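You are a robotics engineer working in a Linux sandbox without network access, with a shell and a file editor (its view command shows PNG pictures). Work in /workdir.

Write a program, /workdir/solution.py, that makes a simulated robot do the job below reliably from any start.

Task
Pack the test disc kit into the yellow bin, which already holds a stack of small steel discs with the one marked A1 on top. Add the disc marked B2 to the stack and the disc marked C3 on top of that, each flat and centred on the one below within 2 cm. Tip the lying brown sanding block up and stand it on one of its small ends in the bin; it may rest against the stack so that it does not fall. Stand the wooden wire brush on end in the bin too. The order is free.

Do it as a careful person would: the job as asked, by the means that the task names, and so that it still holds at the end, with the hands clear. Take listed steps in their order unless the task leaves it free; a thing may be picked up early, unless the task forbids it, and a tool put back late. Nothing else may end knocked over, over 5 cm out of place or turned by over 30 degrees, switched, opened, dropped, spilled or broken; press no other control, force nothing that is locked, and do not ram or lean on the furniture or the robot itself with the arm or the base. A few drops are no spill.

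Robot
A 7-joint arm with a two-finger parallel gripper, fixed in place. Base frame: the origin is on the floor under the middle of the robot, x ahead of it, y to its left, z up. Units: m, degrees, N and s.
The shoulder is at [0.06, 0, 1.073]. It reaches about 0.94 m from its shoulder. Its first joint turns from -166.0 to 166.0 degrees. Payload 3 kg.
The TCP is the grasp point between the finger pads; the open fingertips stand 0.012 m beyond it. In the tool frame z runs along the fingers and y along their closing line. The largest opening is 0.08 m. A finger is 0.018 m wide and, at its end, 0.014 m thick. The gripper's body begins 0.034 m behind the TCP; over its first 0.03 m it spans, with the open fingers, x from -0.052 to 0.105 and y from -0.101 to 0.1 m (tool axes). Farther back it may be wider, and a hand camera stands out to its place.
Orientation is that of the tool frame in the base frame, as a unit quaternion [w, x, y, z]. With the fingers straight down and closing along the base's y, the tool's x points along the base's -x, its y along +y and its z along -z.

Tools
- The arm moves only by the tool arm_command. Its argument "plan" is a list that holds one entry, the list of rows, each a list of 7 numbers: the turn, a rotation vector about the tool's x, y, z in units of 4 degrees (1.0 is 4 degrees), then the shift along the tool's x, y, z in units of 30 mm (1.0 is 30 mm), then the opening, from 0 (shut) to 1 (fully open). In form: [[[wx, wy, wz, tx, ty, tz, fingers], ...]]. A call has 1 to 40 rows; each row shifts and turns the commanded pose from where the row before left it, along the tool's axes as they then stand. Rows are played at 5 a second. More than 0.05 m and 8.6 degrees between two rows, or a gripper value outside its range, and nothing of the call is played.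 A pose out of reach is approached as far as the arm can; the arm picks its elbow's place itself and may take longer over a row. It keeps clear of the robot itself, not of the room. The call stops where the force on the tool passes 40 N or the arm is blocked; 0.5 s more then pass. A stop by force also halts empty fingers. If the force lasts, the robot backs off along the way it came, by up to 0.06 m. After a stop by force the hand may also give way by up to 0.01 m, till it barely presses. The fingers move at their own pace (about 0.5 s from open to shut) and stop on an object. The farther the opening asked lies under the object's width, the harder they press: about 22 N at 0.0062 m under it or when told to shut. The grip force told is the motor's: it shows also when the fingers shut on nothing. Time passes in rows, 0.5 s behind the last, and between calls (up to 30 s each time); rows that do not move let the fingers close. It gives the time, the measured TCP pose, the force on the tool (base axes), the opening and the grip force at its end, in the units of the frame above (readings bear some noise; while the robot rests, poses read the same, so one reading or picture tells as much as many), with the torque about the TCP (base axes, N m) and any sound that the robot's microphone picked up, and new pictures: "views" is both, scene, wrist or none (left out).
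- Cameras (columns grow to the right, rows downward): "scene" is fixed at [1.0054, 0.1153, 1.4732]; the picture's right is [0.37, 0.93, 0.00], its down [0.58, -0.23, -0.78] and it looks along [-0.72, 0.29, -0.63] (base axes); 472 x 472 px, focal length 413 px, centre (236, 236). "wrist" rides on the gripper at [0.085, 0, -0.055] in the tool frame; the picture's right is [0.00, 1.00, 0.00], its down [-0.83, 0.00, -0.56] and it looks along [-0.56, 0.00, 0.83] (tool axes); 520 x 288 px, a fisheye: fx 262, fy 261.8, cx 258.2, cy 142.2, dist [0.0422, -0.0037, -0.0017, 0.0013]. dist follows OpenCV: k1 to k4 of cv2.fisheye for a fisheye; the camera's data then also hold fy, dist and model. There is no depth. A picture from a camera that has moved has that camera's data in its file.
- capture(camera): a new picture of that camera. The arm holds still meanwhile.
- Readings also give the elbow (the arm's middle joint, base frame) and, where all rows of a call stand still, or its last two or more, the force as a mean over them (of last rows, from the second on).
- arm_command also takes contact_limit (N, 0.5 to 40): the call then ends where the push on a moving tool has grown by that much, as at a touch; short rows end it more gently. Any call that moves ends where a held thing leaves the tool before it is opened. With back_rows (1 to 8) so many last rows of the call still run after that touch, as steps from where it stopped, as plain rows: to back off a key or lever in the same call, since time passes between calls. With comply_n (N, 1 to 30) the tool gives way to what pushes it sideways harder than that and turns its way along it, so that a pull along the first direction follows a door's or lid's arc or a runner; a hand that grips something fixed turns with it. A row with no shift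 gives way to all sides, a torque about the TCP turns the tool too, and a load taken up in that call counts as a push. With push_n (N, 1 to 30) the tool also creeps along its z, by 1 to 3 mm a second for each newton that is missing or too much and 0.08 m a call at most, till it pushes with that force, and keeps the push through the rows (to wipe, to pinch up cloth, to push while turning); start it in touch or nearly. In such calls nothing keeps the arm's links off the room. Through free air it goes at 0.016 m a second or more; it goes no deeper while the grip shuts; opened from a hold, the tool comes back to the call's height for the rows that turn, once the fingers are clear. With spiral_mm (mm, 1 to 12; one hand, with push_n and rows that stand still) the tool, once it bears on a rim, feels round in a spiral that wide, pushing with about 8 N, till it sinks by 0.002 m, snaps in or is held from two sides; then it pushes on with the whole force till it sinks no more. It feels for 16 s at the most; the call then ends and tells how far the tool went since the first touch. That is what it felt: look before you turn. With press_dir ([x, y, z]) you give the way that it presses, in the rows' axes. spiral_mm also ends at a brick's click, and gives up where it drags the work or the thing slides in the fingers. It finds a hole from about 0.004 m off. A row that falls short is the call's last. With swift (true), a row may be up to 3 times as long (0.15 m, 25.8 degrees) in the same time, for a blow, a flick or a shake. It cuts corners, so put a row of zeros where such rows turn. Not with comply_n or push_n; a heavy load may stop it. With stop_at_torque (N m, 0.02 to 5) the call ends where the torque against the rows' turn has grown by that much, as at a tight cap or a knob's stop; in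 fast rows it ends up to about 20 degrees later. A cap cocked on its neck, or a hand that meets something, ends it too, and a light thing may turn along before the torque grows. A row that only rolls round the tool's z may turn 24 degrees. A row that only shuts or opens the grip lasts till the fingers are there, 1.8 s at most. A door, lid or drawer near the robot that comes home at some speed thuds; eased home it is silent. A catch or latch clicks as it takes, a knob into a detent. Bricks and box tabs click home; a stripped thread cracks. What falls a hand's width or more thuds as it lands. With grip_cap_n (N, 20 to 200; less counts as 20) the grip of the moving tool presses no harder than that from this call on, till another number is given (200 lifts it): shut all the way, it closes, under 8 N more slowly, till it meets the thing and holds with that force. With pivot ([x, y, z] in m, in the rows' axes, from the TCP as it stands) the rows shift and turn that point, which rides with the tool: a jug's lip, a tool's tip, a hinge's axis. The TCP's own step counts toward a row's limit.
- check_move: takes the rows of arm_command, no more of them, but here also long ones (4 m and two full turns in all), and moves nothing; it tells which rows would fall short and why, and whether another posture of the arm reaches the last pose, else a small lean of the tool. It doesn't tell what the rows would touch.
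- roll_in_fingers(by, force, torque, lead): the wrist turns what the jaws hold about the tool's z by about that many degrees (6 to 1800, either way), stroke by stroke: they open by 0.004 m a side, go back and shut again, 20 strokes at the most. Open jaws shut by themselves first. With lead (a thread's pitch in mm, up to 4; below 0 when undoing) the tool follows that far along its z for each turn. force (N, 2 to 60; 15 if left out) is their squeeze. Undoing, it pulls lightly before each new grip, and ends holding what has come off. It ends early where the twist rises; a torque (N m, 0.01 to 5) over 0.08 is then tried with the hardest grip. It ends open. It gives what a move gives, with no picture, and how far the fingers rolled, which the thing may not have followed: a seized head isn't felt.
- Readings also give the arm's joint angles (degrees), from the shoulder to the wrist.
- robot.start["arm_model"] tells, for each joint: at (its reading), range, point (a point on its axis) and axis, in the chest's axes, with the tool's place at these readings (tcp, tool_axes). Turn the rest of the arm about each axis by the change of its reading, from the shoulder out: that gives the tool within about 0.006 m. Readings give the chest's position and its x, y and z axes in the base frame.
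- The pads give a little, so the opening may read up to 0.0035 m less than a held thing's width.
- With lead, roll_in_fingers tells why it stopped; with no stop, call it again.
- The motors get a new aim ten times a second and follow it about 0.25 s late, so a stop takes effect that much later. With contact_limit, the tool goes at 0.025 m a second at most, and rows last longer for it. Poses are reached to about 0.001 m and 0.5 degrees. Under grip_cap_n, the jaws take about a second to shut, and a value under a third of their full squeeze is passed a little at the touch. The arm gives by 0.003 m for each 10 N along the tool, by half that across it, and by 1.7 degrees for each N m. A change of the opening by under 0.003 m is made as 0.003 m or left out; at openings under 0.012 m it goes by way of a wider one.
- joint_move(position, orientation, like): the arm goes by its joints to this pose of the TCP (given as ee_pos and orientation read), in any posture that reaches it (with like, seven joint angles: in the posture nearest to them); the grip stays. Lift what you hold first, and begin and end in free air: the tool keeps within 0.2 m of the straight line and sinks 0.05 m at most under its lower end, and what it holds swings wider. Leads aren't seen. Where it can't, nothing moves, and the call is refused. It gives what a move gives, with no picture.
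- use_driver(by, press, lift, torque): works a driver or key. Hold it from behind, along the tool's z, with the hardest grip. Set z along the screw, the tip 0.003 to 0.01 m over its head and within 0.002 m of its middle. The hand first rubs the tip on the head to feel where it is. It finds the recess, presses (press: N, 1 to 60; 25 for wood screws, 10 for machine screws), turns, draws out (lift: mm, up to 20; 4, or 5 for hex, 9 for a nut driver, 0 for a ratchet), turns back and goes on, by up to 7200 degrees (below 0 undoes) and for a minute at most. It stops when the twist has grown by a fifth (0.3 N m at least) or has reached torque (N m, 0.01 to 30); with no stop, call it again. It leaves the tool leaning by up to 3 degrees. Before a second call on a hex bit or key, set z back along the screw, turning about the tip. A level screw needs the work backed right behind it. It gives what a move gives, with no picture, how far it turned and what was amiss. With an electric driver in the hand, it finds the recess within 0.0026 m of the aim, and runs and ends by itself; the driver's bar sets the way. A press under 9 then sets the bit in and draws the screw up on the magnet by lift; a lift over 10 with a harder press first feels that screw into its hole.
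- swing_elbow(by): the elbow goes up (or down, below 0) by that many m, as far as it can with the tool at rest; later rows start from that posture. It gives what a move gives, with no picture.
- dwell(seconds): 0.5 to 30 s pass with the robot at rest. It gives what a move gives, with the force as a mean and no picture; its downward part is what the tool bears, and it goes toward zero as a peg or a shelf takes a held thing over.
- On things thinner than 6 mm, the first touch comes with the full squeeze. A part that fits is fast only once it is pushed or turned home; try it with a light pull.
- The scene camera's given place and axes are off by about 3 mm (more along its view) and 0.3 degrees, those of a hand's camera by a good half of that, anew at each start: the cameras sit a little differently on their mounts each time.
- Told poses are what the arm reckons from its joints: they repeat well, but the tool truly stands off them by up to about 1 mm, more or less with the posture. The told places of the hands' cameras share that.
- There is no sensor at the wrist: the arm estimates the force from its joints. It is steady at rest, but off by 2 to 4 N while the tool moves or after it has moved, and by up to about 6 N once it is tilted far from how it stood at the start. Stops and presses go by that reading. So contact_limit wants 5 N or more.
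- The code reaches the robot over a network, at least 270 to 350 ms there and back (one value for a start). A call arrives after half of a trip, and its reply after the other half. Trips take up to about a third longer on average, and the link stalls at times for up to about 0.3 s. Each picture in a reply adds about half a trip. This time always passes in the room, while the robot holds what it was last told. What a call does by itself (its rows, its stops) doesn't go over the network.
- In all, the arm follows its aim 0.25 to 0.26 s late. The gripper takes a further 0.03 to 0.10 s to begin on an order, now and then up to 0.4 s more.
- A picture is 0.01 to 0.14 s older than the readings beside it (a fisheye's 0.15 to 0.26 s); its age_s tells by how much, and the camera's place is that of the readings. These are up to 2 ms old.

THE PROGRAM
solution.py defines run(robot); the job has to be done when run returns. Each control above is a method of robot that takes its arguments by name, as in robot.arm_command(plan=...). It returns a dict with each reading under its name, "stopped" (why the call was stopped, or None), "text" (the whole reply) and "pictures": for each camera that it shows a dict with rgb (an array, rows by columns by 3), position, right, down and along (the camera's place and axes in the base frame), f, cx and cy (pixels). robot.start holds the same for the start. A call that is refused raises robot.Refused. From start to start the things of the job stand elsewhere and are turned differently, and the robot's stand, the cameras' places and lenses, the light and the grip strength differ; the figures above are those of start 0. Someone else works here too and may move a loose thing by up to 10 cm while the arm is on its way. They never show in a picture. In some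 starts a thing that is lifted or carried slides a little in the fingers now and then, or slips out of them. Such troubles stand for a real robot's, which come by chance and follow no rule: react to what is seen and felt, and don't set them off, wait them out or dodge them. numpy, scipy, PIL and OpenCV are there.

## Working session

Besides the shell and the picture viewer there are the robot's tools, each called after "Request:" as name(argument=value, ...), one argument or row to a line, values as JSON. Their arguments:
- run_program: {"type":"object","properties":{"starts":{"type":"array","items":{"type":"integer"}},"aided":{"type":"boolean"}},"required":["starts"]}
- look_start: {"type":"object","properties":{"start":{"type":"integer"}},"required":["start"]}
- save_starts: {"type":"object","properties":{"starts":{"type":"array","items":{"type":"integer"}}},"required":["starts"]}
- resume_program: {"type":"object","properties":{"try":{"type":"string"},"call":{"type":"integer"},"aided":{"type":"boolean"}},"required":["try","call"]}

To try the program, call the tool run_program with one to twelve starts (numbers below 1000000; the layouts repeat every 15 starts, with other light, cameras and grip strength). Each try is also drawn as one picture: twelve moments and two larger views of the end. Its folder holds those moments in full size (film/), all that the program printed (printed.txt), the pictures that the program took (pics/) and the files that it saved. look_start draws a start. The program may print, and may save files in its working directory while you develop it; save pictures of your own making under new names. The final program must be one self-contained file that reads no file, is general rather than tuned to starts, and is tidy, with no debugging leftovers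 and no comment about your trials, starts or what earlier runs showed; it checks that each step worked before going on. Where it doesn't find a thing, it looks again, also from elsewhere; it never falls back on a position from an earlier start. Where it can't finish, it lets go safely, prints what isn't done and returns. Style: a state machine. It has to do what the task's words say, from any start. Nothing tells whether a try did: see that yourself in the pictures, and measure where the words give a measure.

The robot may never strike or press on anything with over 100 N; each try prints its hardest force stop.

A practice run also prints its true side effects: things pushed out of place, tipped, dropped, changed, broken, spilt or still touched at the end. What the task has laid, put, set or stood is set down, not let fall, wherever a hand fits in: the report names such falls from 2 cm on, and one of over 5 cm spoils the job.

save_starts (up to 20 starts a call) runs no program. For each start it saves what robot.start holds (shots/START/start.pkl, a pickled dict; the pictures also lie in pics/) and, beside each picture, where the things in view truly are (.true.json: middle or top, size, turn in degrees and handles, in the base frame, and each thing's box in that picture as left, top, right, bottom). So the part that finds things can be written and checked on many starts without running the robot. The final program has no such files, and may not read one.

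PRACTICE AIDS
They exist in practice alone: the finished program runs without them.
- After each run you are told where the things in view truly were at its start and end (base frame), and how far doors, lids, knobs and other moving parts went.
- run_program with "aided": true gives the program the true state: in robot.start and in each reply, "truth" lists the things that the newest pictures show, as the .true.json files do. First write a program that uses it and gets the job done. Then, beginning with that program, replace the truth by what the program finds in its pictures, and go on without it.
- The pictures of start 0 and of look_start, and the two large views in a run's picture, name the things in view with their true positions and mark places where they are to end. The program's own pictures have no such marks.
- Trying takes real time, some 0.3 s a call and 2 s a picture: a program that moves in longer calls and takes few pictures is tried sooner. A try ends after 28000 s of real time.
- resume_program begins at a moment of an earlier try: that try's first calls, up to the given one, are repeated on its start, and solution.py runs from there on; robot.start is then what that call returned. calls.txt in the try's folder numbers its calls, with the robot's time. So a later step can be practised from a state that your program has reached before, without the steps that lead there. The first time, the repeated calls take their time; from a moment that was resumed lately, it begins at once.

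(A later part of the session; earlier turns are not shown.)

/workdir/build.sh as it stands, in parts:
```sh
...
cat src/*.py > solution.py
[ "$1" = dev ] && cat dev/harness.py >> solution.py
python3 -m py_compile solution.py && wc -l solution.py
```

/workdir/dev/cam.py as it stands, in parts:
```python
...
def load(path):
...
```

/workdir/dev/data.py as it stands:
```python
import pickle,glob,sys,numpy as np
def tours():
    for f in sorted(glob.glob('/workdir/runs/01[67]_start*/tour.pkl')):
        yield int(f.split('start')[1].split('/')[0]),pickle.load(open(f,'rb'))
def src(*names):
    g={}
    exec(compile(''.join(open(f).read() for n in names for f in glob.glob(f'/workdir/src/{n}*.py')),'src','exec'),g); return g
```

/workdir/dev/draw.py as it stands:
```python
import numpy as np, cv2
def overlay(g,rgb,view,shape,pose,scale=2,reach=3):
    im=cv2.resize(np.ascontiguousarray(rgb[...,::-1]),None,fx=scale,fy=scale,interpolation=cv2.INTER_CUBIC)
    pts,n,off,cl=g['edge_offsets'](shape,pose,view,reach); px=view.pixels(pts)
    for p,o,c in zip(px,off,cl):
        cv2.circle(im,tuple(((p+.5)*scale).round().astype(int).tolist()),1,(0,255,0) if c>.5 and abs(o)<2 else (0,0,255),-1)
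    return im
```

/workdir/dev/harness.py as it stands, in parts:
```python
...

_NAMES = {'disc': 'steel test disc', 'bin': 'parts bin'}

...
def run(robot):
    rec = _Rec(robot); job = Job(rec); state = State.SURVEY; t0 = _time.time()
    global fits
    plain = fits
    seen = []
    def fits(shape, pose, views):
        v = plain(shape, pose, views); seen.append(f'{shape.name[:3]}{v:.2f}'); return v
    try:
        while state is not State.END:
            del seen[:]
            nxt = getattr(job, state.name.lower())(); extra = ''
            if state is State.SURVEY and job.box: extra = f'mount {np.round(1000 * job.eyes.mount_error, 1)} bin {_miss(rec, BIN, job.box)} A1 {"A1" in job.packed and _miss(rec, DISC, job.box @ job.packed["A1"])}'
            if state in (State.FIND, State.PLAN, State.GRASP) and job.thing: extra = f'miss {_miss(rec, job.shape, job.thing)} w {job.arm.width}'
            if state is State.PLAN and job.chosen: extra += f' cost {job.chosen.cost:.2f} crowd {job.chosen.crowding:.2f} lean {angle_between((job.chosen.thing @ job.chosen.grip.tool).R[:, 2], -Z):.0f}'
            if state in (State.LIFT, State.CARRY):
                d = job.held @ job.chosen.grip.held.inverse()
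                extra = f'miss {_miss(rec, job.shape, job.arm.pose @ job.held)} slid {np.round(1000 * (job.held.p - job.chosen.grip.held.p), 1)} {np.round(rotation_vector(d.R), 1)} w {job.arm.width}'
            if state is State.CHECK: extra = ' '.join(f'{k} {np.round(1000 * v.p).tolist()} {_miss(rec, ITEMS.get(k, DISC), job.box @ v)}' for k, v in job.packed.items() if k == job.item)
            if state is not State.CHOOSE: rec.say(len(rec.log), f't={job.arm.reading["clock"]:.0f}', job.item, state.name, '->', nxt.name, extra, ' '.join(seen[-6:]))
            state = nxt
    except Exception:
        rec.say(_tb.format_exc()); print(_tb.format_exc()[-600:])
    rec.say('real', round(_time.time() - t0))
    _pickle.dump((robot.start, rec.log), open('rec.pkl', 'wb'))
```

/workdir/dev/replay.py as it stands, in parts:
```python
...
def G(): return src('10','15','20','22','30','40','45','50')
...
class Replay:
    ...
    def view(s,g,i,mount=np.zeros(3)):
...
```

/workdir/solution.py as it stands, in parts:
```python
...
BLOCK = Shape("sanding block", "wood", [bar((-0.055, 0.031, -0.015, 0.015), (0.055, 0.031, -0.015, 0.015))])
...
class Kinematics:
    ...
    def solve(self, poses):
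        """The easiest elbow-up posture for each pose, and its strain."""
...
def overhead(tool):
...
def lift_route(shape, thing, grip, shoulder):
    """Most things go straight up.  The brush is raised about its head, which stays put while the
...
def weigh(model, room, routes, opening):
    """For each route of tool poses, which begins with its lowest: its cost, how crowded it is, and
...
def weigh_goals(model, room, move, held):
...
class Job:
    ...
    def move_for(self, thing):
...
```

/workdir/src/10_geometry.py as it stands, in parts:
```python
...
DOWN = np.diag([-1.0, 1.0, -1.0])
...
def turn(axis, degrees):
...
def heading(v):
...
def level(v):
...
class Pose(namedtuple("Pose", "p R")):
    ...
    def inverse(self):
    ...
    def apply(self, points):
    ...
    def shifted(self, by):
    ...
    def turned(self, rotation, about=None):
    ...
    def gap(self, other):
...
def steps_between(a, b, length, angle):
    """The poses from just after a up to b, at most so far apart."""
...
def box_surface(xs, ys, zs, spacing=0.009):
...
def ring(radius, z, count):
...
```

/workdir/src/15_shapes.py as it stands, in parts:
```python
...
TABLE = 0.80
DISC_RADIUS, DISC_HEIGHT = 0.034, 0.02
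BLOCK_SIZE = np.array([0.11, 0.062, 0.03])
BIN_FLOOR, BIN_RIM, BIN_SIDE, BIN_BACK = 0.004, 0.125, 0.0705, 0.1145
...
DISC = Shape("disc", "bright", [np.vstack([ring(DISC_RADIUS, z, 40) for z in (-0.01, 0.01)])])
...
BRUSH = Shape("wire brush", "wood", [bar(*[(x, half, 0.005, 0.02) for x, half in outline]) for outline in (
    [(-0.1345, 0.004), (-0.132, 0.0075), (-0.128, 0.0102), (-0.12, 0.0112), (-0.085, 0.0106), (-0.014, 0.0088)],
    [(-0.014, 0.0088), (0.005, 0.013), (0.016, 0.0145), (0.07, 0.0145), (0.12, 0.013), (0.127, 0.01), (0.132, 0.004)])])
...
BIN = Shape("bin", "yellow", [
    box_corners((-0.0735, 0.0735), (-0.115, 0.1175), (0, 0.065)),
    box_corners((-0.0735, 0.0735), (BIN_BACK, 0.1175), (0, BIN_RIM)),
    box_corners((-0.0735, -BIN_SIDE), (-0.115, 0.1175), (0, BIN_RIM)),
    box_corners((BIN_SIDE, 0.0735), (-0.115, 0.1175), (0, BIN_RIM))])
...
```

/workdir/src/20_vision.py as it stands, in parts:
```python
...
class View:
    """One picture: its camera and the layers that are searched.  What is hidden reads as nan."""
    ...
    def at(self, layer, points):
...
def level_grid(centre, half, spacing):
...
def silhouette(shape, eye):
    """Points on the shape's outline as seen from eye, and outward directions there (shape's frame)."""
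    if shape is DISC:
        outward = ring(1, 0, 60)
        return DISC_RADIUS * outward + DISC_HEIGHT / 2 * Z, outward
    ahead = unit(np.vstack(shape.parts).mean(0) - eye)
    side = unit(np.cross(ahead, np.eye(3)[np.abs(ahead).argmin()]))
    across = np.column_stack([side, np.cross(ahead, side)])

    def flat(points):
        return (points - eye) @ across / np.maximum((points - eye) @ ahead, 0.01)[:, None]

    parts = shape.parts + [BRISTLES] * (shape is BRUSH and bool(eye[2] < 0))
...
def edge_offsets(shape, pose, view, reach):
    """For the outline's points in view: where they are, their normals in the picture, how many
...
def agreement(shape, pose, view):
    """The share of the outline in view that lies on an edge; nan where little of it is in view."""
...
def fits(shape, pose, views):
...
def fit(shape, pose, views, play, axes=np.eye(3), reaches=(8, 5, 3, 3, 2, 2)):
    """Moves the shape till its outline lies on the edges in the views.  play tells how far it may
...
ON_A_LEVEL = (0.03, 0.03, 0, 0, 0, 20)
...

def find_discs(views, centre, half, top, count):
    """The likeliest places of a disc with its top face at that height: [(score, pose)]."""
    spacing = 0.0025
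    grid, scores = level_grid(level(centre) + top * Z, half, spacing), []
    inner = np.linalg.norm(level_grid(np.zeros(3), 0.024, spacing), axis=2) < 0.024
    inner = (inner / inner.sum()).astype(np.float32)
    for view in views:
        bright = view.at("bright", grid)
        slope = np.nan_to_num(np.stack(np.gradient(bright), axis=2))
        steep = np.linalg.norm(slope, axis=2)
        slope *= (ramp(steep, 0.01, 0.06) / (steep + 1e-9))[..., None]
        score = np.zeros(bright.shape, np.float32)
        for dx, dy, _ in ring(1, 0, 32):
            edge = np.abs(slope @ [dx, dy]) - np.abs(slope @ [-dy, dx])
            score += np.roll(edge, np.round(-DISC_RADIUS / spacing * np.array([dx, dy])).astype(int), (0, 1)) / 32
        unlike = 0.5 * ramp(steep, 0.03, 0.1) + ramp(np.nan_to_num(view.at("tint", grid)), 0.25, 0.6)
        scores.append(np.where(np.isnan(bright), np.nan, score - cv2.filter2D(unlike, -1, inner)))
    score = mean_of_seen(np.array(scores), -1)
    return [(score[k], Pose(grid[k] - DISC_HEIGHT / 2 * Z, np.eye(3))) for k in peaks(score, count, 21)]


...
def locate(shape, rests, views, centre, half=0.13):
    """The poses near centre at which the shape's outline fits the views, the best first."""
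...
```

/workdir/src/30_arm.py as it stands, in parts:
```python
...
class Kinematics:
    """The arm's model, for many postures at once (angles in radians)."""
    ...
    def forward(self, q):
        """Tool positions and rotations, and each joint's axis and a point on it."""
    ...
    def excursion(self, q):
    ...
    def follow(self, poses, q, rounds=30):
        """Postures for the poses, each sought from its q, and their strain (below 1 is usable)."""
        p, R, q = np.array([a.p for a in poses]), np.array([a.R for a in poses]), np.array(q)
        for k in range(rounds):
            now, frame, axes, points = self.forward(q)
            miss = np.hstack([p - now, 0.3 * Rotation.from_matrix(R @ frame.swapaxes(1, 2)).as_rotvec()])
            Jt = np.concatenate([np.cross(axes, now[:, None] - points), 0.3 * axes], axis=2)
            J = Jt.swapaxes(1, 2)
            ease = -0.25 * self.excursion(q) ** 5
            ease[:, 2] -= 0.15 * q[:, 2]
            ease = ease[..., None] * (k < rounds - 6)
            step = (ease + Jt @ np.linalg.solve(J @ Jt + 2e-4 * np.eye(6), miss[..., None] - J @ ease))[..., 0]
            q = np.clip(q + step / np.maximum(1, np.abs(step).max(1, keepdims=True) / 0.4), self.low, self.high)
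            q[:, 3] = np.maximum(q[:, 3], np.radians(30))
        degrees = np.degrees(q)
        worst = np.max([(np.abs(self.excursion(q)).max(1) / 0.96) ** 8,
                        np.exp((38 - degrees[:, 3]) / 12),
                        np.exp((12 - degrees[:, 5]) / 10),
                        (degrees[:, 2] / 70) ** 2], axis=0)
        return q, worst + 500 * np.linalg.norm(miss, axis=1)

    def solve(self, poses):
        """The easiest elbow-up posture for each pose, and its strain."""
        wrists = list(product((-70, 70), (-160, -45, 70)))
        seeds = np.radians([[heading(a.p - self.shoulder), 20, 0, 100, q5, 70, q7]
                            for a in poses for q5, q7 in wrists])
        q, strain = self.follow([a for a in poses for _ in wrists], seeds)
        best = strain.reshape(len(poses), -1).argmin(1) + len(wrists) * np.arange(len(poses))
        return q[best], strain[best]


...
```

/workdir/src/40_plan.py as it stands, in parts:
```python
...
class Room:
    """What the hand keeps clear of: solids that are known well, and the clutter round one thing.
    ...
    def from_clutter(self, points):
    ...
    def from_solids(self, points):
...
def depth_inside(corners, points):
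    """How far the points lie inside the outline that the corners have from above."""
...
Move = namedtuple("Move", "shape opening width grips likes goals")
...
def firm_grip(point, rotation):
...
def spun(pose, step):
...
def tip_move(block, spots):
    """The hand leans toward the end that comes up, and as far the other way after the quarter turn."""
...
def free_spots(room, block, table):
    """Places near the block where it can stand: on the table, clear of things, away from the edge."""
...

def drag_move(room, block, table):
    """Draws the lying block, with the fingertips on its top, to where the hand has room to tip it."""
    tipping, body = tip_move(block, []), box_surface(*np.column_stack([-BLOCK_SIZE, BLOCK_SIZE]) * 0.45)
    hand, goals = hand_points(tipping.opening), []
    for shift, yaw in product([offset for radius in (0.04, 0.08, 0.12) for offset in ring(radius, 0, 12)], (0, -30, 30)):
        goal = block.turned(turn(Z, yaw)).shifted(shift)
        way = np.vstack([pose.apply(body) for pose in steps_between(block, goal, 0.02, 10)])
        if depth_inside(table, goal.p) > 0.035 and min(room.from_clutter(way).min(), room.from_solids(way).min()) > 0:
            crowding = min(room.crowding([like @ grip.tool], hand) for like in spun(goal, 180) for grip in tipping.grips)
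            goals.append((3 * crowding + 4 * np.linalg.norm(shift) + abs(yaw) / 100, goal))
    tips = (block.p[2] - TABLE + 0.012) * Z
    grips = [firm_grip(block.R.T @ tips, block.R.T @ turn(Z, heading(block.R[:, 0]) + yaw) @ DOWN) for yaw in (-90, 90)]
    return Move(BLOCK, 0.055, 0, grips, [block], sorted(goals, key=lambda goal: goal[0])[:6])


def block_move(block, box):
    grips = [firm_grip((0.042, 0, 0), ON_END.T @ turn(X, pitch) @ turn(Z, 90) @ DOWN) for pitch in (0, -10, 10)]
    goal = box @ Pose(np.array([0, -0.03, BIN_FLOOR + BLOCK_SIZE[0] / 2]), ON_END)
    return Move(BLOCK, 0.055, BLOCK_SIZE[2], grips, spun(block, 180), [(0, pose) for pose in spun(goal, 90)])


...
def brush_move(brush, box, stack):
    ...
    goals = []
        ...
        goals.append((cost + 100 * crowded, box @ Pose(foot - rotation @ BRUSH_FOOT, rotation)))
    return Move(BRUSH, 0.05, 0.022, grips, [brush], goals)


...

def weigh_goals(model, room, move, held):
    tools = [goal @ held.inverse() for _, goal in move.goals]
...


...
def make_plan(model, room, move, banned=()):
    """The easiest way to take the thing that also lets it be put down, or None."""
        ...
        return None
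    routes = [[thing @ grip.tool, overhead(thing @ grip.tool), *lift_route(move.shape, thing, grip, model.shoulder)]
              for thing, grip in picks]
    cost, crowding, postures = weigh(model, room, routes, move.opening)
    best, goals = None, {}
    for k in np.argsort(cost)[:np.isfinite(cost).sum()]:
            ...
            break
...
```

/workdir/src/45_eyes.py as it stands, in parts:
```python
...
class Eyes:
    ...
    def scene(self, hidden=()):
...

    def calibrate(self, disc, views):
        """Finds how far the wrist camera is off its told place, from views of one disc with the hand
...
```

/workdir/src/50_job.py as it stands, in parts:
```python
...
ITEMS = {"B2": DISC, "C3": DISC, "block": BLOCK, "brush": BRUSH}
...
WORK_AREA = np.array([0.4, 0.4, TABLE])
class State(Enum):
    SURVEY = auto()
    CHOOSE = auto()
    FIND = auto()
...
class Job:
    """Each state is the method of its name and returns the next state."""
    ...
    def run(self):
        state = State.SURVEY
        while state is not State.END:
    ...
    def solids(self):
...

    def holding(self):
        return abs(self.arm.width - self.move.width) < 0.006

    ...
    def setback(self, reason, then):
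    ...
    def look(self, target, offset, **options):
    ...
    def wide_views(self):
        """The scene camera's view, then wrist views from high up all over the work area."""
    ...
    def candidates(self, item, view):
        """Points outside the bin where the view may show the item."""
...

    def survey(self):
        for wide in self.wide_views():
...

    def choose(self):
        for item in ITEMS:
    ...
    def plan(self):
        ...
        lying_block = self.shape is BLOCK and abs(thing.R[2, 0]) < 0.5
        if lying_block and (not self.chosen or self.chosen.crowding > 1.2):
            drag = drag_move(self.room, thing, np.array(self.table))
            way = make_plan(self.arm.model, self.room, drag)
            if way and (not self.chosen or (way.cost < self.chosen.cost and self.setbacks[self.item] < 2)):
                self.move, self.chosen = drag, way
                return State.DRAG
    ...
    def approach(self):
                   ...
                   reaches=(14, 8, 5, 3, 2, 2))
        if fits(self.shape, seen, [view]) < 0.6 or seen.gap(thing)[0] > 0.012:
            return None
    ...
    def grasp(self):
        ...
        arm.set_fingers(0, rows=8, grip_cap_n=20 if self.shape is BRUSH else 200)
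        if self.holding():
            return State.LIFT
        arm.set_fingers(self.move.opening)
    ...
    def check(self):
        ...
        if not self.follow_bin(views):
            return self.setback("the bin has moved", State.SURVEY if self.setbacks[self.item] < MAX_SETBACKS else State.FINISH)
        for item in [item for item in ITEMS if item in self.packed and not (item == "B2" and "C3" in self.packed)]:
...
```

View /tmp/a.png

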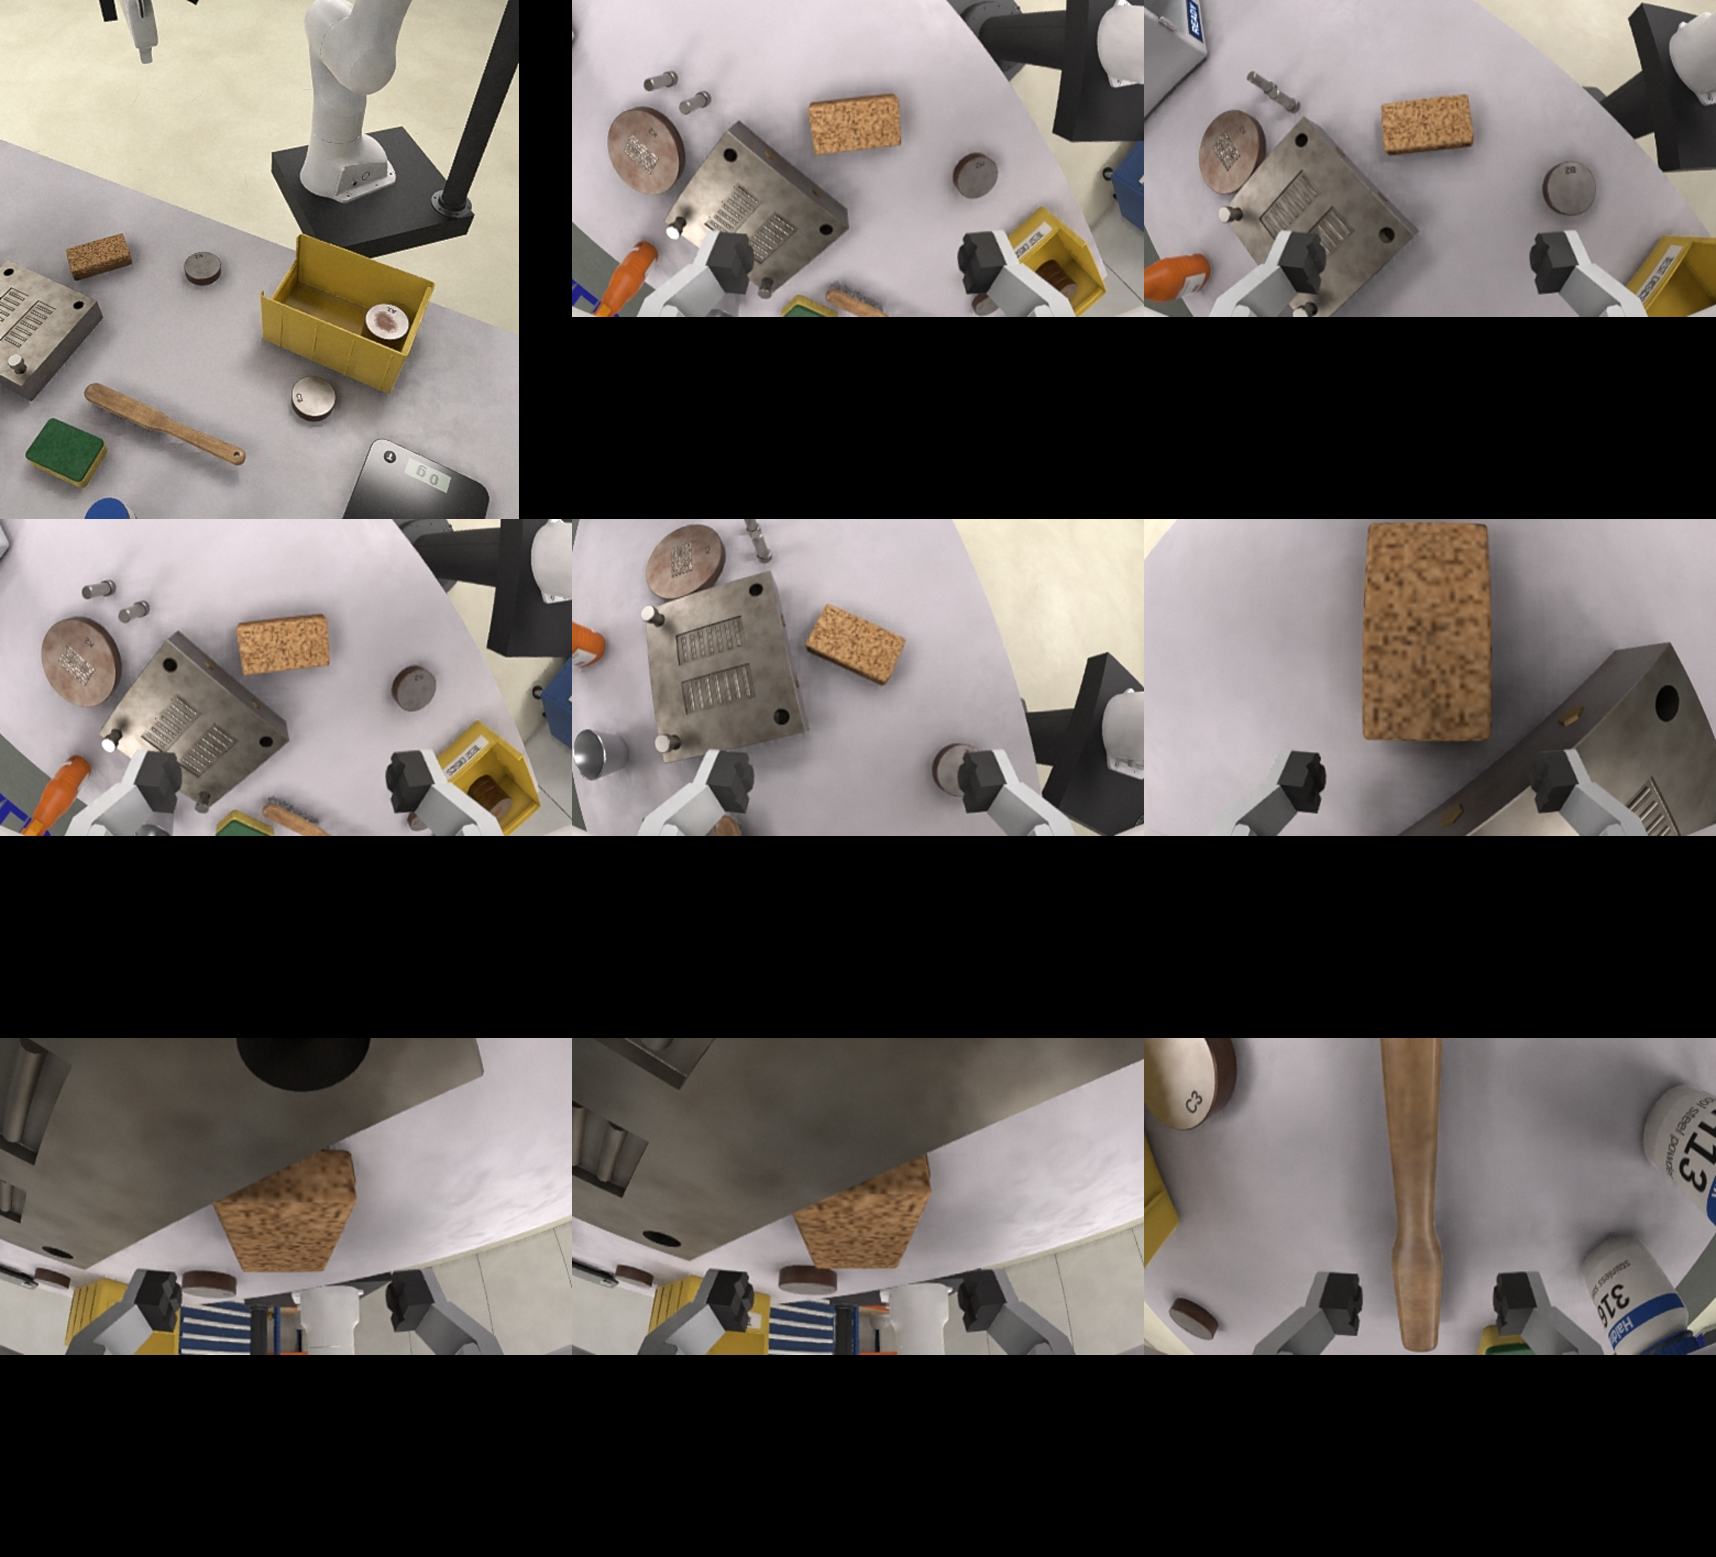

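```bash
cd /workdir; ls runs/019_start4; cp solution.py /tmp/sol019.py; cat >> dev/replay.py <<'E'
def upto(run,calls,code=None):
    """replays whole states until the one that would pass `calls`; returns g, job, state"""
    g={}; f=code or f'/workdir/runs/{run}/solution.py'
    exec(compile(open(f).read(),f,'exec'),g)
    r=Replay(run); job=g['Job'](r); state=g['State'].SURVEY
    while r.pos<calls: state=getattr(job,state.name.lower())()
    return g,job,state
E
cat > /tmp/s4.py <<'E'
import sys; sys.path.insert(0,'/workdir/dev')
from replay import *
g,job,state=upto('019_start4',39,'/tmp/sol019.py'); globals().update({k:v for k,v in g.items() if not k.startswith('__')})
room,thing,model=job.room,job.thing,job.arm.model
move=job.move_for(thing)
print(len(move.goals))
picks=[(t,gr) for t in move.likes for gr in move.grips]
routes=[[t@gr.tool,overhead(t@gr.tool),*lift_route(BLOCK,t,gr,model.shoulder)] for t,gr in picks]
cost,crowd,post=weigh(model,room,routes,move.opening)
for r,c,cr,p,(t,gr) in zip(routes,cost,crowd,post,picks):
    q,s=model.solve([r[0]])
    print(np.round(r[0].R[:,2],2),np.round(c,2),np.round(cr,2),np.round(np.degrees(p[0])),np.round(s,2),np.round(weigh_goals(model,room,move,gr.held)[0].min(),2))
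cv2.imwrite('/tmp/a.png',cv2.resize((np.clip(room.low*2000+60,0,255)*(room.low>0)).astype(np.uint8),None,fx=4,fy=4,interpolation=0))
E
python /tmp/s4.py
```

```text
calls.txt
film
film.png
pics
printed.txt
rec.pkl
solution.py
trace.txt
B2: no room for the hand
B2: no room for the hand
B2: no room for the hand
72
[-0.57 -0.05 -0.82] 2.65 2.12 [12. 49.  3. 81.  3. 85.  8.] [0.03] 1.48
[-0.7  -0.07 -0.71] inf 2.48 [ 12.  58.   2.  66.   4. 101.   8.] [0.1] 1.37
[-0.42 -0.04 -0.91] 3.52 3.11 [   4.   42.   13.   93.   -5.   70. -168.] [0.14] 1.57
[ 0.57  0.05 -0.82] inf 0.03 [  -2.   25.   14.  127. -134.   10.  -45.] [1.17] 1.48
[ 0.7   0.07 -0.71] inf 0.16 [  -2.   24.   16.  131. -151.   22.  -26.] [0.73] 1.37
[ 0.42  0.04 -0.91] inf 0.01 [  5.  25.   3. 130. -93.   2.  95.] [2.69] 1.57
```

```bash
cd /workdir; python - <<'E'
import pickle,numpy as np
s=pickle.load(open('shots/4/start.pkl','rb')); m=s['arm_model']
for k in m: print(k,np.round(m[k],3).tolist() if not isinstance(m[k],str) else m[k])
E
grep -l "joint angles" -r dev/*.py; ls dev runs | tr '\n' ' '; python - <<'E'
import pickle,glob,numpy as np
for f in sorted(glob.glob('/workdir/runs/*/rec.pkl')):
    s,log=pickle.load(open(f,'rb'))
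    q=np.array([r['joint angles'] for n,k,r in log if isinstance(r,dict) and 'joint angles' in r])
    d=np.array([np.array(r['joint angles'])-k['like'] for n,k,r in log if n=='joint_move' and isinstance(r,dict)])
    print(f[14:-8],q.min(0),q.max(0),'like miss',np.abs(d).max(0).round())
E
```

```text
at [1.3, -31.04, 1.05, 137.63, 0.54, 73.42, 1.98]
range [[-164.0, 164.0], [-99.0, 99.0], [-164.0, 164.0], [6.0, 174.0], [-164.0, 164.0], [-33.0, 179.0], [-209.0, 119.0]]
point [[0.06, 0.0, 0.0], [0.06, 0.0, 0.0], [-0.103, -0.004, 0.271], [-0.032, -0.001, 0.313], [0.359, 0.014, 0.283], [0.359, 0.014, 0.283], [0.447, 0.017, 0.176]]
axis [[0.0, 0.0, 1.0], [-0.023, 1.0, 0.0], [-0.516, -0.012, 0.857], [-0.038, 0.999, -0.009], [0.958, 0.034, -0.286], [-0.036, 0.999, -0.0], [-0.0, -0.0, -1.0]]
dev/base.py
dev/exp.py
dev: base.py cam.py data.py draw.py exp.py exp2.py exp3.py exp4.py harness.py kin.py mont.py replay.py tour.py  runs: 002_start1 003_start0 004_start0 005_start0 006_start0 007_start0 008_start0 009_start0 010_start4 011_start19 011_start34 011_start4 011_start49 011_start64 011_start79 012_start4 013_start4 014_start4 015_start4 016_start15 016_start16 016_start17 016_start18 016_start19 016_start20 016_start21 016_start22 017_start23 017_start24 017_start25 017_start26 017_start27 017_start28 017_start29 018_start0 019_start1 019_start13 019_start4 019_start7 018_start0 [  11.4  -14.2  -12.7   57.1  -78.    15.9 -186.3] [100.3  67.4  40.4 142.5  45.3 116.3  82.6] like miss [14.  0. 14.  1.  2.  1.  1.]
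019_start1 [  13.4  -19.5  -11.4   56.9  -33.6   32.  -156. ] [ 78.1  64.8  17.9 143.5  53.2 128.5 100.3] like miss [6. 0. 6. 1. 2. 0. 1.]
019_start13 [ -48.3  -19.   -21.1   58.7  -65.6   -4.2 -165.7] [100.7  80.1  93.4 147.4  67.8 101.9 106.3] like miss [19.  0. 19.  1.  2.  1.  1.]
019_start4 [  -7.7  -14.4  -19.8   23.8  -45.5   28.7 -168.3] [ 81.4  72.8  15.  149.6  46.8 117.9 105.3] like miss [ 9.  0. 10.  0.  1.  1.  1.]
019_start7 [   7.7  -28.   -41.4   63.2  -48.6   17.3 -153. ] [136.7  62.5  25.5 163.1  92.2 105.5 108.7] like miss [19.  0. 19.  0.  2.  1.  1.]Traceback (most recent call last):
  File "<stdin>", line 3, in <module>
    return _wrapfunc(a, 'round', decimals=decimals, out=out)
    return _wrapit(obj, method, *args, **kwds)
    result = getattr(arr, method)(*args, **kwds)
numpy._core._exceptions._UFuncOutputCastingError: Cannot cast ufunc 'multiply' output from dtype('float64') to dtype('bool') with casting rule 'same_kind'
```

```bash
cd /workdir; cat > /tmp/s5.py <<'E'
import sys,json; sys.path.insert(0,'/workdir/dev')
from replay import *
from data import tours
g=G(); globals().update({k:v for k,v in g.items() if not k.startswith('__')})
def yellow_spot(view,centre,half):
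    grid=level_grid(level(centre)+(TABLE+BIN_RIM/2)*Z,half,0.005)
    patches,count=ndimage.label(view.at("yellow",grid)>0.5)
    sizes=np.bincount(patches.ravel())[1:]
    return grid[patches==sizes.argmax()+1].mean(0), sizes.max()*0.005**2
for d in sorted(glob.glob('/workdir/shots/*'),key=lambda a:int(a.split('/')[-1])):
    st=pickle.load(open(d+'/start.pkl','rb')); p=st['pictures']['scene']
    t=json.load(open(glob.glob(d+'/pics/*scene.true.json')[0]))
    t=t if isinstance(t,list) else t['things']
    b=[o for o in t if o['name']=='parts bin'][0]
    c,a=yellow_spot(View(p),WORK_AREA,0.7)
    print(d.split('/')[-1],round(a,3),np.round(1000*(c-b['centre'])[:2]),end=' | ')
print()
# disc height bias
for s,t in tours():
    st,views=(t['start'],t['views']) if isinstance(t,dict) else t
    out=[]
    for w in views:
        name,target,pic,truth,pose,width=[w[k] for k in ('name','target','pic','truth','pose','width')] if isinstance(w,dict) else w
        v=View(pic)
        for o in truth:
            if o['name']=='steel test disc' and abs(o['centre'][2]-0.81)<0.002 or abs(o['centre'][2]-0.874)<0.002:
                d=Pose(np.array(o['centre']),np.eye(3))
                if np.linalg.norm(d.p-v.eye)>0.36: continue
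                e=fit(DISC,d,[v],(0.01,0.01,0.02,0,0,0))
                if agreement(DISC,e,v)>0.95 and len(edge_offsets(DISC,e,v,3)[0])==60: out.append((np.linalg.norm(d.p-v.eye),np.linalg.norm(e.p+0.01*Z-v.eye)/np.linalg.norm(d.p+0.01*Z-v.eye),o['centre'][2]>0.85))
    print(s,[(round(a,2),round(b,3),int(c)) for a,b,c in np.array(out).tolist()])
E
python /tmp/s5.py
```

```text
0 0.081 [-18.   9.] | 1 0.052 [-30.  14.] | 2 0.048 [-13. -15.] | 3 0.04 [7. 2.] | 4 0.05 [ -3. -23.] | 5 0.061 [-7. 15.] | 6 0.068 [-11. -19.] | 7 0.073 [-9. 17.] | 8 0.044 [10.  9.] | 9 0.032 [-16. -11.] | 10 0.047 [-18.  -1.] | 11 0.054 [ -6. -20.] | 12 0.049 [18.  7.] | 13 0.053 [-5. 11.] | 14 0.04 [-3. -4.] | 
15 [(0.33, 1.003, 0), (0.33, 1.006, 0), (0.3, 1.02, 0), (0.33, 1.015, 0), (0.29, 0.988, 0), (0.33, 1.009, 0), (0.33, 1.006, 0), (0.33, 1.01, 0), (0.3, 1.019, 0), (0.34, 0.992, 1), (0.34, 0.997, 1), (0.33, 1.014, 0)]
16 [(0.33, 1.005, 0), (0.33, 1.014, 0), (0.3, 1.039, 0), (0.33, 1.002, 0), (0.33, 1.009, 0), (0.33, 1.018, 0), (0.3, 1.027, 0), (0.34, 1.001, 1), (0.33, 1.013, 1)]
17 [(0.33, 1.013, 0), (0.33, 1.01, 0), (0.33, 1.021, 0), (0.3, 1.052, 0), (0.33, 1.017, 0), (0.24, 1.032, 1), (0.33, 1.014, 0), (0.33, 1.018, 0), (0.3, 1.029, 0), (0.33, 1.019, 0), (0.33, 1.024, 1), (0.34, 1.019, 1)]
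18 [(0.33, 1.004, 0), (0.33, 1.008, 0), (0.33, 1.013, 0), (0.3, 1.016, 0), (0.33, 1.009, 0), (0.33, 0.999, 0), (0.33, 1.012, 0), (0.3, 1.028, 0), (0.33, 1.009, 0), (0.34, 1.005, 1), (0.33, 1.011, 1), (0.34, 1.006, 0), (0.3, 0.996, 0), (0.34, 0.997, 0)]
19 [(0.33, 1.009, 0), (0.33, 1.011, 0), (0.3, 1.026, 0), (0.25, 1.03, 1), (0.33, 1.013, 0), (0.25, 1.023, 1), (0.35, 1.004, 1), (0.33, 1.023, 0), (0.31, 1.004, 1), (0.3, 1.02, 0), (0.32, 1.012, 0), (0.34, 1.017, 1), (0.33, 1.03, 1), (0.34, 1.015, 0)]
20 [(0.33, 1.021, 0), (0.33, 1.026, 0), (0.3, 1.037, 0), (0.33, 1.017, 0), (0.33, 1.014, 0), (0.33, 1.017, 0), (0.29, 0.997, 0), (0.34, 1.017, 0), (0.3, 1.02, 0), (0.33, 1.047, 1), (0.34, 1.036, 1)]
21 [(0.33, 1.019, 0), (0.33, 1.017, 0), (0.33, 1.026, 0), (0.3, 1.033, 0), (0.35, 1.02, 0), (0.33, 1.021, 0), (0.24, 1.033, 1), (0.33, 1.021, 0), (0.33, 1.025, 0), (0.3, 1.031, 0), (0.35, 1.018, 0), (0.33, 1.019, 1), (0.34, 1.026, 1), (0.29, 1.027, 0), (0.33, 1.023, 0), (0.35, 1.017, 0)]
22 [(0.32, 1.017, 0), (0.33, 1.016, 0), (0.3, 1.012, 0), (0.33, 1.01, 0), (0.33, 1.007, 0), (0.33, 1.018, 0), (0.3, 1.017, 0), (0.28, 1.009, 1), (0.34, 1.003, 1), (0.33, 1.01, 1), (0.35, 1.001, 0), (0.29, 0.992, 0), (0.33, 1.011, 0), (0.32, 1.008, 0)]
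23 [(0.33, 1.009, 0), (0.33, 1.017, 0), (0.3, 1.03, 0), (0.33, 1.007, 0), (0.24, 1.029, 1), (0.33, 1.008, 0), (0.33, 1.015, 0), (0.29, 0.99, 0), (0.31, 1.01, 0), (0.33, 1.015, 1), (0.34, 1.01, 1), (0.3, 1.007, 0), (0.31, 1.005, 0), (0.31, 1.016, 0)]
24 [(0.33, 1.02, 0), (0.33, 1.009, 0), (0.33, 1.026, 0), (0.3, 1.037, 0), (0.36, 1.022, 0), (0.33, 1.025, 0), (0.33, 1.02, 0), (0.33, 1.03, 0), (0.3, 1.032, 0), (0.32, 1.021, 0), (0.34, 1.033, 1), (0.33, 1.043, 1), (0.29, 0.993, 0)]
25 [(0.33, 1.005, 0), (0.33, 1.014, 0), (0.3, 1.019, 0), (0.33, 1.005, 0), (0.33, 1.005, 0), (0.33, 1.011, 0), (0.3, 1.011, 0), (0.34, 1.013, 1), (0.33, 1.029, 1)]
26 [(0.33, 1.017, 0), (0.33, 1.022, 0), (0.3, 1.03, 0), (0.33, 1.012, 0), (0.33, 1.011, 0), (0.33, 1.022, 0), (0.29, 0.992, 0), (0.34, 1.017, 0), (0.34, 1.025, 1), (0.33, 1.032, 1), (0.3, 1.011, 0), (0.32, 1.025, 0), (0.35, 1.017, 0)]
27 [(0.33, 1.011, 0), (0.33, 1.01, 0), (0.33, 1.02, 0), (0.3, 1.028, 0), (0.36, 1.008, 0), (0.31, 1.006, 0), (0.33, 1.009, 0), (0.33, 1.019, 0), (0.32, 1.016, 0), (0.3, 1.026, 0), (0.3, 1.012, 0), (0.3, 1.007, 0), (0.33, 1.001, 1), (0.34, 0.996, 1), (0.33, 1.006, 0), (0.3, 1.006, 0), (0.34, 1.013, 0)]
28 [(0.33, 1.017, 0), (0.33, 1.029, 0), (0.3, 1.043, 0), (0.33, 1.018, 0), (0.33, 1.023, 0), (0.33, 1.025, 0), (0.29, 1.003, 0), (0.32, 1.019, 0), (0.34, 1.017, 1), (0.33, 1.023, 1), (0.31, 1.027, 0), (0.33, 1.016, 0)]
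29 [(0.33, 1.019, 0), (0.33, 1.032, 0), (0.33, 1.028, 0), (0.3, 1.043, 0), (0.33, 1.018, 0), (0.33, 1.026, 0), (0.33, 1.028, 0), (0.3, 1.014, 0), (0.3, 1.017, 0), (0.33, 1.009, 1), (0.34, 1.012, 1), (0.31, 1.037, 0)]
```

```bash
cd /workdir; cat > /tmp/s6.py <<'E'
import sys,json; sys.path.insert(0,'/workdir/dev')
from replay import *
g=G(); globals().update({k:v for k,v in g.items() if not k.startswith('__')})
m=Kinematics(pickle.load(open('/workdir/shots/4/start.pkl','rb')))
def sig(q):
    now,frame,axes,points=m.forward(np.radians([q]))
    Jt=np.concatenate([np.cross(axes,now[:,None]-points),0.3*axes],axis=2)
    return np.linalg.svd(Jt[0])[1][-1]
for q5 in (0,20,45,70,90,135):
    print(q5,[round(sig([0,25,0,125,q5,q6,-45]),3) for q6 in (-30,-20,-10,0,10,20,40,60,90,130)])
print([round(sig([0,60,0,q4,0,90,-45]),3) for q4 in (25,30,38,45,60,90)])
E
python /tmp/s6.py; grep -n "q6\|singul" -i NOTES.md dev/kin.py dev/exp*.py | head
```

```text
0 [np.float64(0.07), np.float64(0.058), np.float64(0.054), np.float64(0.061), np.float64(0.077), np.float64(0.099), np.float64(0.145), np.float64(0.146), np.float64(0.156), np.float64(0.19)]
20 [np.float64(0.065), np.float64(0.053), np.float64(0.049), np.float64(0.056), np.float64(0.072), np.float64(0.093), np.float64(0.134), np.float64(0.146), np.float64(0.157), np.float64(0.187)]
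45 [np.float64(0.052), np.float64(0.038), np.float64(0.034), np.float64(0.043), np.float64(0.061), np.float64(0.081), np.float64(0.122), np.float64(0.146), np.float64(0.159), np.float64(0.18)]
70 [np.float64(0.04), np.float64(0.022), np.float64(0.016), np.float64(0.031), np.float64(0.051), np.float64(0.073), np.float64(0.114), np.float64(0.146), np.float64(0.161), np.float64(0.172)]
90 [np.float64(0.038), np.float64(0.017), np.float64(0.005), np.float64(0.027), np.float64(0.048), np.float64(0.07), np.float64(0.111), np.float64(0.146), np.float64(0.164), np.float64(0.168)]
135 [np.float64(0.065), np.float64(0.045), np.float64(0.034), np.float64(0.039), np.float64(0.055), np.float64(0.074), np.float64(0.112), np.float64(0.148), np.float64(0.173), np.float64(0.166)]
[np.float64(0.004), np.float64(0.007), np.float64(0.022), np.float64(0.036), np.float64(0.063), np.float64(0.11)]
```

```bash
cd /workdir; python - <<'E'
def sub(p,a,b,cnt=1):
    s=open(p).read(); assert a in s,(p,a[:60]); open(p,'w').write(s.replace(a,b) if cnt==0 else s.replace(a,b,cnt))
sub('src/15_shapes.py','DISC_RADIUS, DISC_HEIGHT = 0.034, 0.02\n','DISC_RADIUS, DISC_FACE_RADIUS, DISC_HEIGHT = 0.034, 0.0334, 0.02\n')
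sub('src/20_vision.py','return DISC_RADIUS * outward + DISC_HEIGHT / 2 * Z, outward','return DISC_FACE_RADIUS * outward + DISC_HEIGHT / 2 * Z, outward')
sub('src/20_vision.py','''def find_discs(''','''def find_yellow(view, centre, half):
    """The middle of the largest yellow patch, if it is large enough to be the bin."""
    spacing = 0.005
    grid = level_grid(level(centre) + (TABLE + BIN_RIM / 2) * Z, half, spacing)
    patches, _ = ndimage.label(view.at("yellow", grid) > 0.5)
    sizes = np.bincount(patches[patches > 0], minlength=1)
    return grid[patches == sizes.argmax()].mean(0) if sizes.max() * spacing ** 2 > 0.008 else None


def find_discs(''')
sub('src/30_arm.py','''        degrees = np.degrees(q)
        worst = np.max([(np.abs(self.excursion(q)).max(1) / 0.96) ** 8,
                        np.exp((38 - degrees[:, 3]) / 12),
                        np.exp((12 - degrees[:, 5]) / 10),
                        (degrees[:, 2] / 70) ** 2], axis=0)
''','''        worst = np.max([(np.abs(self.excursion(q)).max(1) / 0.96) ** 8,
                        (0.025 / np.linalg.svd(J, compute_uv=False)[:, -1]) ** 2,
                        (np.degrees(q[:, 2]) / 70) ** 2], axis=0)
''')
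sub('src/30_arm.py','product((-70, 70), (-160, -45, 70))','product((-70, 0, 70), (-160, -45, 70))')
s=open('src/40_plan.py').read()
a=s.index('def drag_move'); b=s.index('def block_move')
s=s[:a]+'''def drag_move(model, room, block, table):
    """Draws the lying block, with the fingertips on its top, to where the hand has room to tip it."""
    tipping, body = tip_move(block, []), box_surface(*np.column_stack([-BLOCK_SIZE, BLOCK_SIZE]) * 0.45)
    goals = []
    for shift, yaw in product([offset for radius in (0.04, 0.08, 0.12) for offset in ring(radius, 0, 12)], (0, -30, 30)):
        goal = block.turned(turn(Z, yaw)).shifted(shift)
        way = np.vstack([pose.apply(body) for pose in steps_between(block, goal, 0.02, 10)])
        if depth_inside(table, goal.p) > 0.035 and min(room.from_clutter(way).min(), room.from_solids(way).min()) > 0:
            cost, crowding, _ = weigh_picks(model, room, tipping, list(product(spun(goal, 180), tipping.grips)))
            if crowding[cost.argmin()] < 1:
                goals.append(((cost + crowding).min() + 4 * np.linalg.norm(shift) + abs(yaw) / 100, goal))
    tips = (block.p[2] - TABLE + 0.012) * Z
    grips = [firm_grip(block.R.T @ tips, block.R.T @ turn(Z, heading(block.R[:, 0]) + yaw) @ DOWN) for yaw in (-90, 90)]
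    return Move(BLOCK, 0.055, 0, grips, [block], sorted(goals, key=lambda goal: goal[0])[:6])


'''+s[b:]
s=s.replace('''def weigh_goals(''','''def weigh_picks(model, room, move, picks):
    routes = [[thing @ grip.tool, overhead(thing @ grip.tool), *lift_route(move.shape, thing, grip, model.shoulder)]
              for thing, grip in picks]
    return weigh(model, room, routes, move.opening)


def weigh_goals(''')
s=s.replace('''    routes = [[thing @ grip.tool, overhead(thing @ grip.tool), *lift_route(move.shape, thing, grip, model.shoulder)]
              for thing, grip in picks]
    cost, crowding, postures = weigh(model, room, routes, move.opening)
    best''','''    cost, crowding, postures = weigh_picks(model, room, move, picks)
    best''')
open('src/40_plan.py','w').write(s)

s=open('src/45_eyes.py').read()
a=s.index('    def calibrate')
s=s[:a]+'''    def calibrate(self, rests, centre, views):
        """Finds how far the wrist camera is off its told place, from views of one disc with the hand
        turned different ways.  Returns the disc's true pose, or None where too few views show it."""
        seen = [(view, fit(DISC, disc, [view], (0.01, 0.01, 0.03, 0, 0, 0)))
                for view in views for disc in locate(DISC, rests, [view], centre, 0.06)[:1]]
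        seen = [(view, disc) for view, disc in seen if agreement(DISC, disc, view) > 0.8]
        if len(seen) < 3:
            return None
        middle = np.mean([disc.p for _, disc in seen], axis=0)
        rest = min(rests, key=lambda rest: abs(rest.p[2] - middle[2])).shifted(level(middle))
        rows = np.vstack([np.hstack([np.eye(3)[:, :2], -view.axes.T]) for view, _ in seen])
        misses = np.concatenate([disc.p - rest.p for _, disc in seen])
        answer = np.linalg.solve(rows.T @ rows + np.diag([0, 0, 0.1, 0.1, 2]), rows.T @ misses)
        if np.abs(rows @ answer - misses).max() > 0.008:
            return None
        self.mount_error = self.mount_error + answer[2:]
        for view in views:
            view.eye = view.eye + answer[2:] @ view.axes
        return rest.shifted(np.append(answer[:2], 0))


'''
open('src/45_eyes.py','w').write(s)

s=open('src/50_job.py').read()
a=s.index('    def survey'); b=s.index('    def choose')
s=s[:a]+'''    def find_bin(self):
        for wide in self.wide_views():
            spot = find_yellow(wide, WORK_AREA, 0.7)
            view = None if spot is None else self.look(spot, 0.45 * Z)
            for box in locate(BIN, [Pose(TABLE * Z, np.eye(3))], [view], spot) if view else []:
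                self.box = box
                return State.CHECK if self.packed else State.SURVEY
        return self.setback("not found", State.FINISH)

    def survey(self):
        """Looks at the stack with the hand turned four ways."""
        centre = self.box.apply([0, 0.06, 0.08])
        views = [self.look(centre, 0.23 * Z, rolls=(roll - 20, roll, roll + 20)) for roll in range(0, 360, 90)]
        views = [view for view in views if view]
        tops = [Pose((TABLE + BIN_FLOOR + (count - 0.5) * DISC_HEIGHT) * Z, np.eye(3)) for count in range(2, 6)]
        stack = self.eyes.calibrate(tops, centre, views)
        if stack:
            self.box = fit(BIN, self.box, views, ON_A_LEVEL, reaches=(20, 12, 6, 3, 2, 2))
        if not stack or fits(BIN, self.box, views) < 0.8:
            return self.setback("its stack was not made out", State.FIND_BIN if self.setbacks[None] < 3 else State.FINISH)
        self.packed["A1"] = self.box.inverse() @ stack
        self.table += list(self.box.apply(BIN.parts[0]))
        first = View(self.robot.start["pictures"]["scene"])
        self.places = {item: self.candidates(item, first) for item in ITEMS}
        return State.CHOOSE

'''+s[b:]
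s=s.replace("    SURVEY = auto()\n","    FIND_BIN = auto()\n    SURVEY = auto()\n").replace("state = State.SURVEY","state = State.FIND_BIN").replace('"the bin has moved", State.SURVEY','"the bin has moved", State.FIND_BIN')
s=s.replace('''        if lying_block and (not self.chosen or self.chosen.crowding > 1.2):
            drag = drag_move(self.room, thing, np.array(self.table))
            way = make_plan(self.arm.model, self.room, drag)
            if way and (not self.chosen or (way.cost < self.chosen.cost and self.setbacks[self.item] < 2)):
''','''        if lying_block and (not self.chosen or (self.chosen.crowding > 1.2 and self.setbacks[self.item] < 4)):
            drag = drag_move(self.arm.model, self.room, thing, np.array(self.table))
            way = make_plan(self.arm.model, self.room, drag)
            if way:
''')
s=s.replace("if fits(self.shape, seen, [view]) < 0.6 or seen.gap(thing)[0] > 0.012:","if fits(self.shape, seen, [view]) < 0.75 or seen.gap(thing)[0] > 0.012:")
s=s.replace('''        if self.holding():
            return State.LIFT''','''        if self.holding(0.0025):
            return State.LIFT''')
s=s.replace('''    def holding(self):
        return abs(self.arm.width - self.move.width) < 0.006''','''    def holding(self, within=0.006):
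        return abs(self.arm.width - self.move.width) < within''')
open('src/50_job.py','w').write(s)
sub('src/40_plan.py','Move(BRUSH, 0.05, 0.022,','Move(BRUSH, 0.05, 0.0228,')
sub('dev/harness.py','state = State.SURVEY;','state = State.FIND_BIN;')
sub('dev/replay.py',"state=g['State'].SURVEY","state=list(g['State'])[0]")
E
./build.sh dev
cat > /tmp/s7.py <<'E'
import sys,time; sys.path.insert(0,'/workdir/dev')
from replay import *
g=G(); globals().update({k:v for k,v in g.items() if not k.startswith('__')})
for run in ['019_start13','019_start4','019_start1','019_start7']:
    r=Replay(run); job=Job(r); job.arm.jump=lambda *a:(setattr(job.arm,'reading',r.joint_move()),True)[1]
    s=job.find_bin(); print(run,s,end=' ')
    if s is State.SURVEY:
        s=job.survey(); t=r.truth(2,'parts bin')[0]['centre']; a=[o['centre'] for o in r.truth(2,'steel test disc') if o['centre'][2]>0.87][0]
        print(s,np.round(1000*job.eyes.mount_error,1),np.round(1000*(job.box.p-t),1)[:2],np.round(1000*((job.box@job.packed['A1']).p-a),1))
for run,n in [('019_start4',39),('019_start7',76),('019_start13',35),('019_start1',35)]:
    g0,job,state=upto(run,n)
    thing=Pose(*job.thing); room=Room([({'bin':BIN,'disc':DISC}[a.name],Pose(*b)) for a,b in job.solids()],job.views,BLOCK,thing); room.low,room.jars=job.room.low,job.room.jars
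    model=Kinematics(job.robot.start); t0=time.time()
    p=make_plan(model,room,tip_move(thing,free_spots(room,thing,np.array(job.table))))
    print(run,p and (round(p.cost,2),round(p.crowding,2),np.round((p.thing@p.grip.tool).R[:,2],2),np.round(np.degrees(p.posture))),round(time.time()-t0,1))
    d=drag_move(model,room,thing,np.array(job.table)); print([(round(c,2),np.round(a.p-thing.p,2)[:2].tolist(),round(a.gap(thing)[1])) for c,a in d.goals],round(time.time()-t0,1))
E
python /tmp/s7.py
```

```text
1352 solution.py
019_start13 State.SURVEY State.CHOOSE [-0.6  0.9 -2.4] [-0.7 -0.4] [-1.3 -0.3  0. ]
019_start4 State.SURVEY State.CHOOSE [ 0.2  0.1 -1. ] [0.4 1.1] [-0.9  0.6  0. ]
019_start1 State.SURVEY State.CHOOSE [-0.6  0.4 -1.1] [1.1 0.3] [-0.3 -0.2  0. ]
019_start7 State.SURVEY State.CHOOSE [ 1.4  1.3 -1. ] [0.2 1.2] [ 0.7 -0.   0. ]
B2: no room for the hand
B2: no room for the hand
B2: no room for the hand
019_start4 (np.float64(2.33), np.float64(0.01), array([ 0.42,  0.04, -0.91]), array([ 27.,  -9., -10., 147., -20.,  18.,  28.])) 1.9
[(np.float64(0.98), [-0.03, 0.02], 0), (np.float64(1.35), [-0.02, 0.03], 0), (np.float64(2.0), [-0.07, 0.04], 0), (np.float64(2.23), [-0.02, 0.03], 30), (np.float64(2.51), [-0.07, 0.04], 30)] 3.0
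019_start7 None 0.0
[(np.float64(0.73), [0.07, -0.04], 0), (np.float64(0.9), [0.03, -0.02], 30), (np.float64(0.9), [0.12, 0.0], 0), (np.float64(0.94), [0.08, 0.0], 0), (np.float64(0.97), [0.07, -0.04], 30), (np.float64(0.98), [0.08, 0.0], 30)] 2.7
B2: no room for the hand
B2: no room for the hand
B2: no room for the hand
019_start13 (np.float64(3.63), np.float64(1.53), array([ 0.04,  0.42, -0.91]), array([ 39., -14.,  -5., 148.,  34.,  34., -77.])) 2.6
[(np.float64(0.88), [0.04, 0.0], 30), (np.float64(0.97), [0.03, 0.02], 30), (np.float64(1.22), [0.04, 0.0], 0), (np.float64(1.22), [0.02, 0.03], 30), (np.float64(1.23), [0.04, 0.07], 0), (np.float64(1.24), [0.07, 0.04], 0)] 4.9
B2: no room for the hand
B2: no room for the hand
B2: no room for the hand
019_start1 (np.float64(3.04), np.float64(0.46), array([-0.42,  0.04, -0.91]), array([  24.,    8.,    4.,  116.,   13.,   78., -152.])) 1.5
[(np.float64(0.88), [-0.02, 0.03], 0), (np.float64(1.5), [0.0, 0.04], 0), (np.float64(1.81), [0.03, 0.02], 30)] 2.6
```

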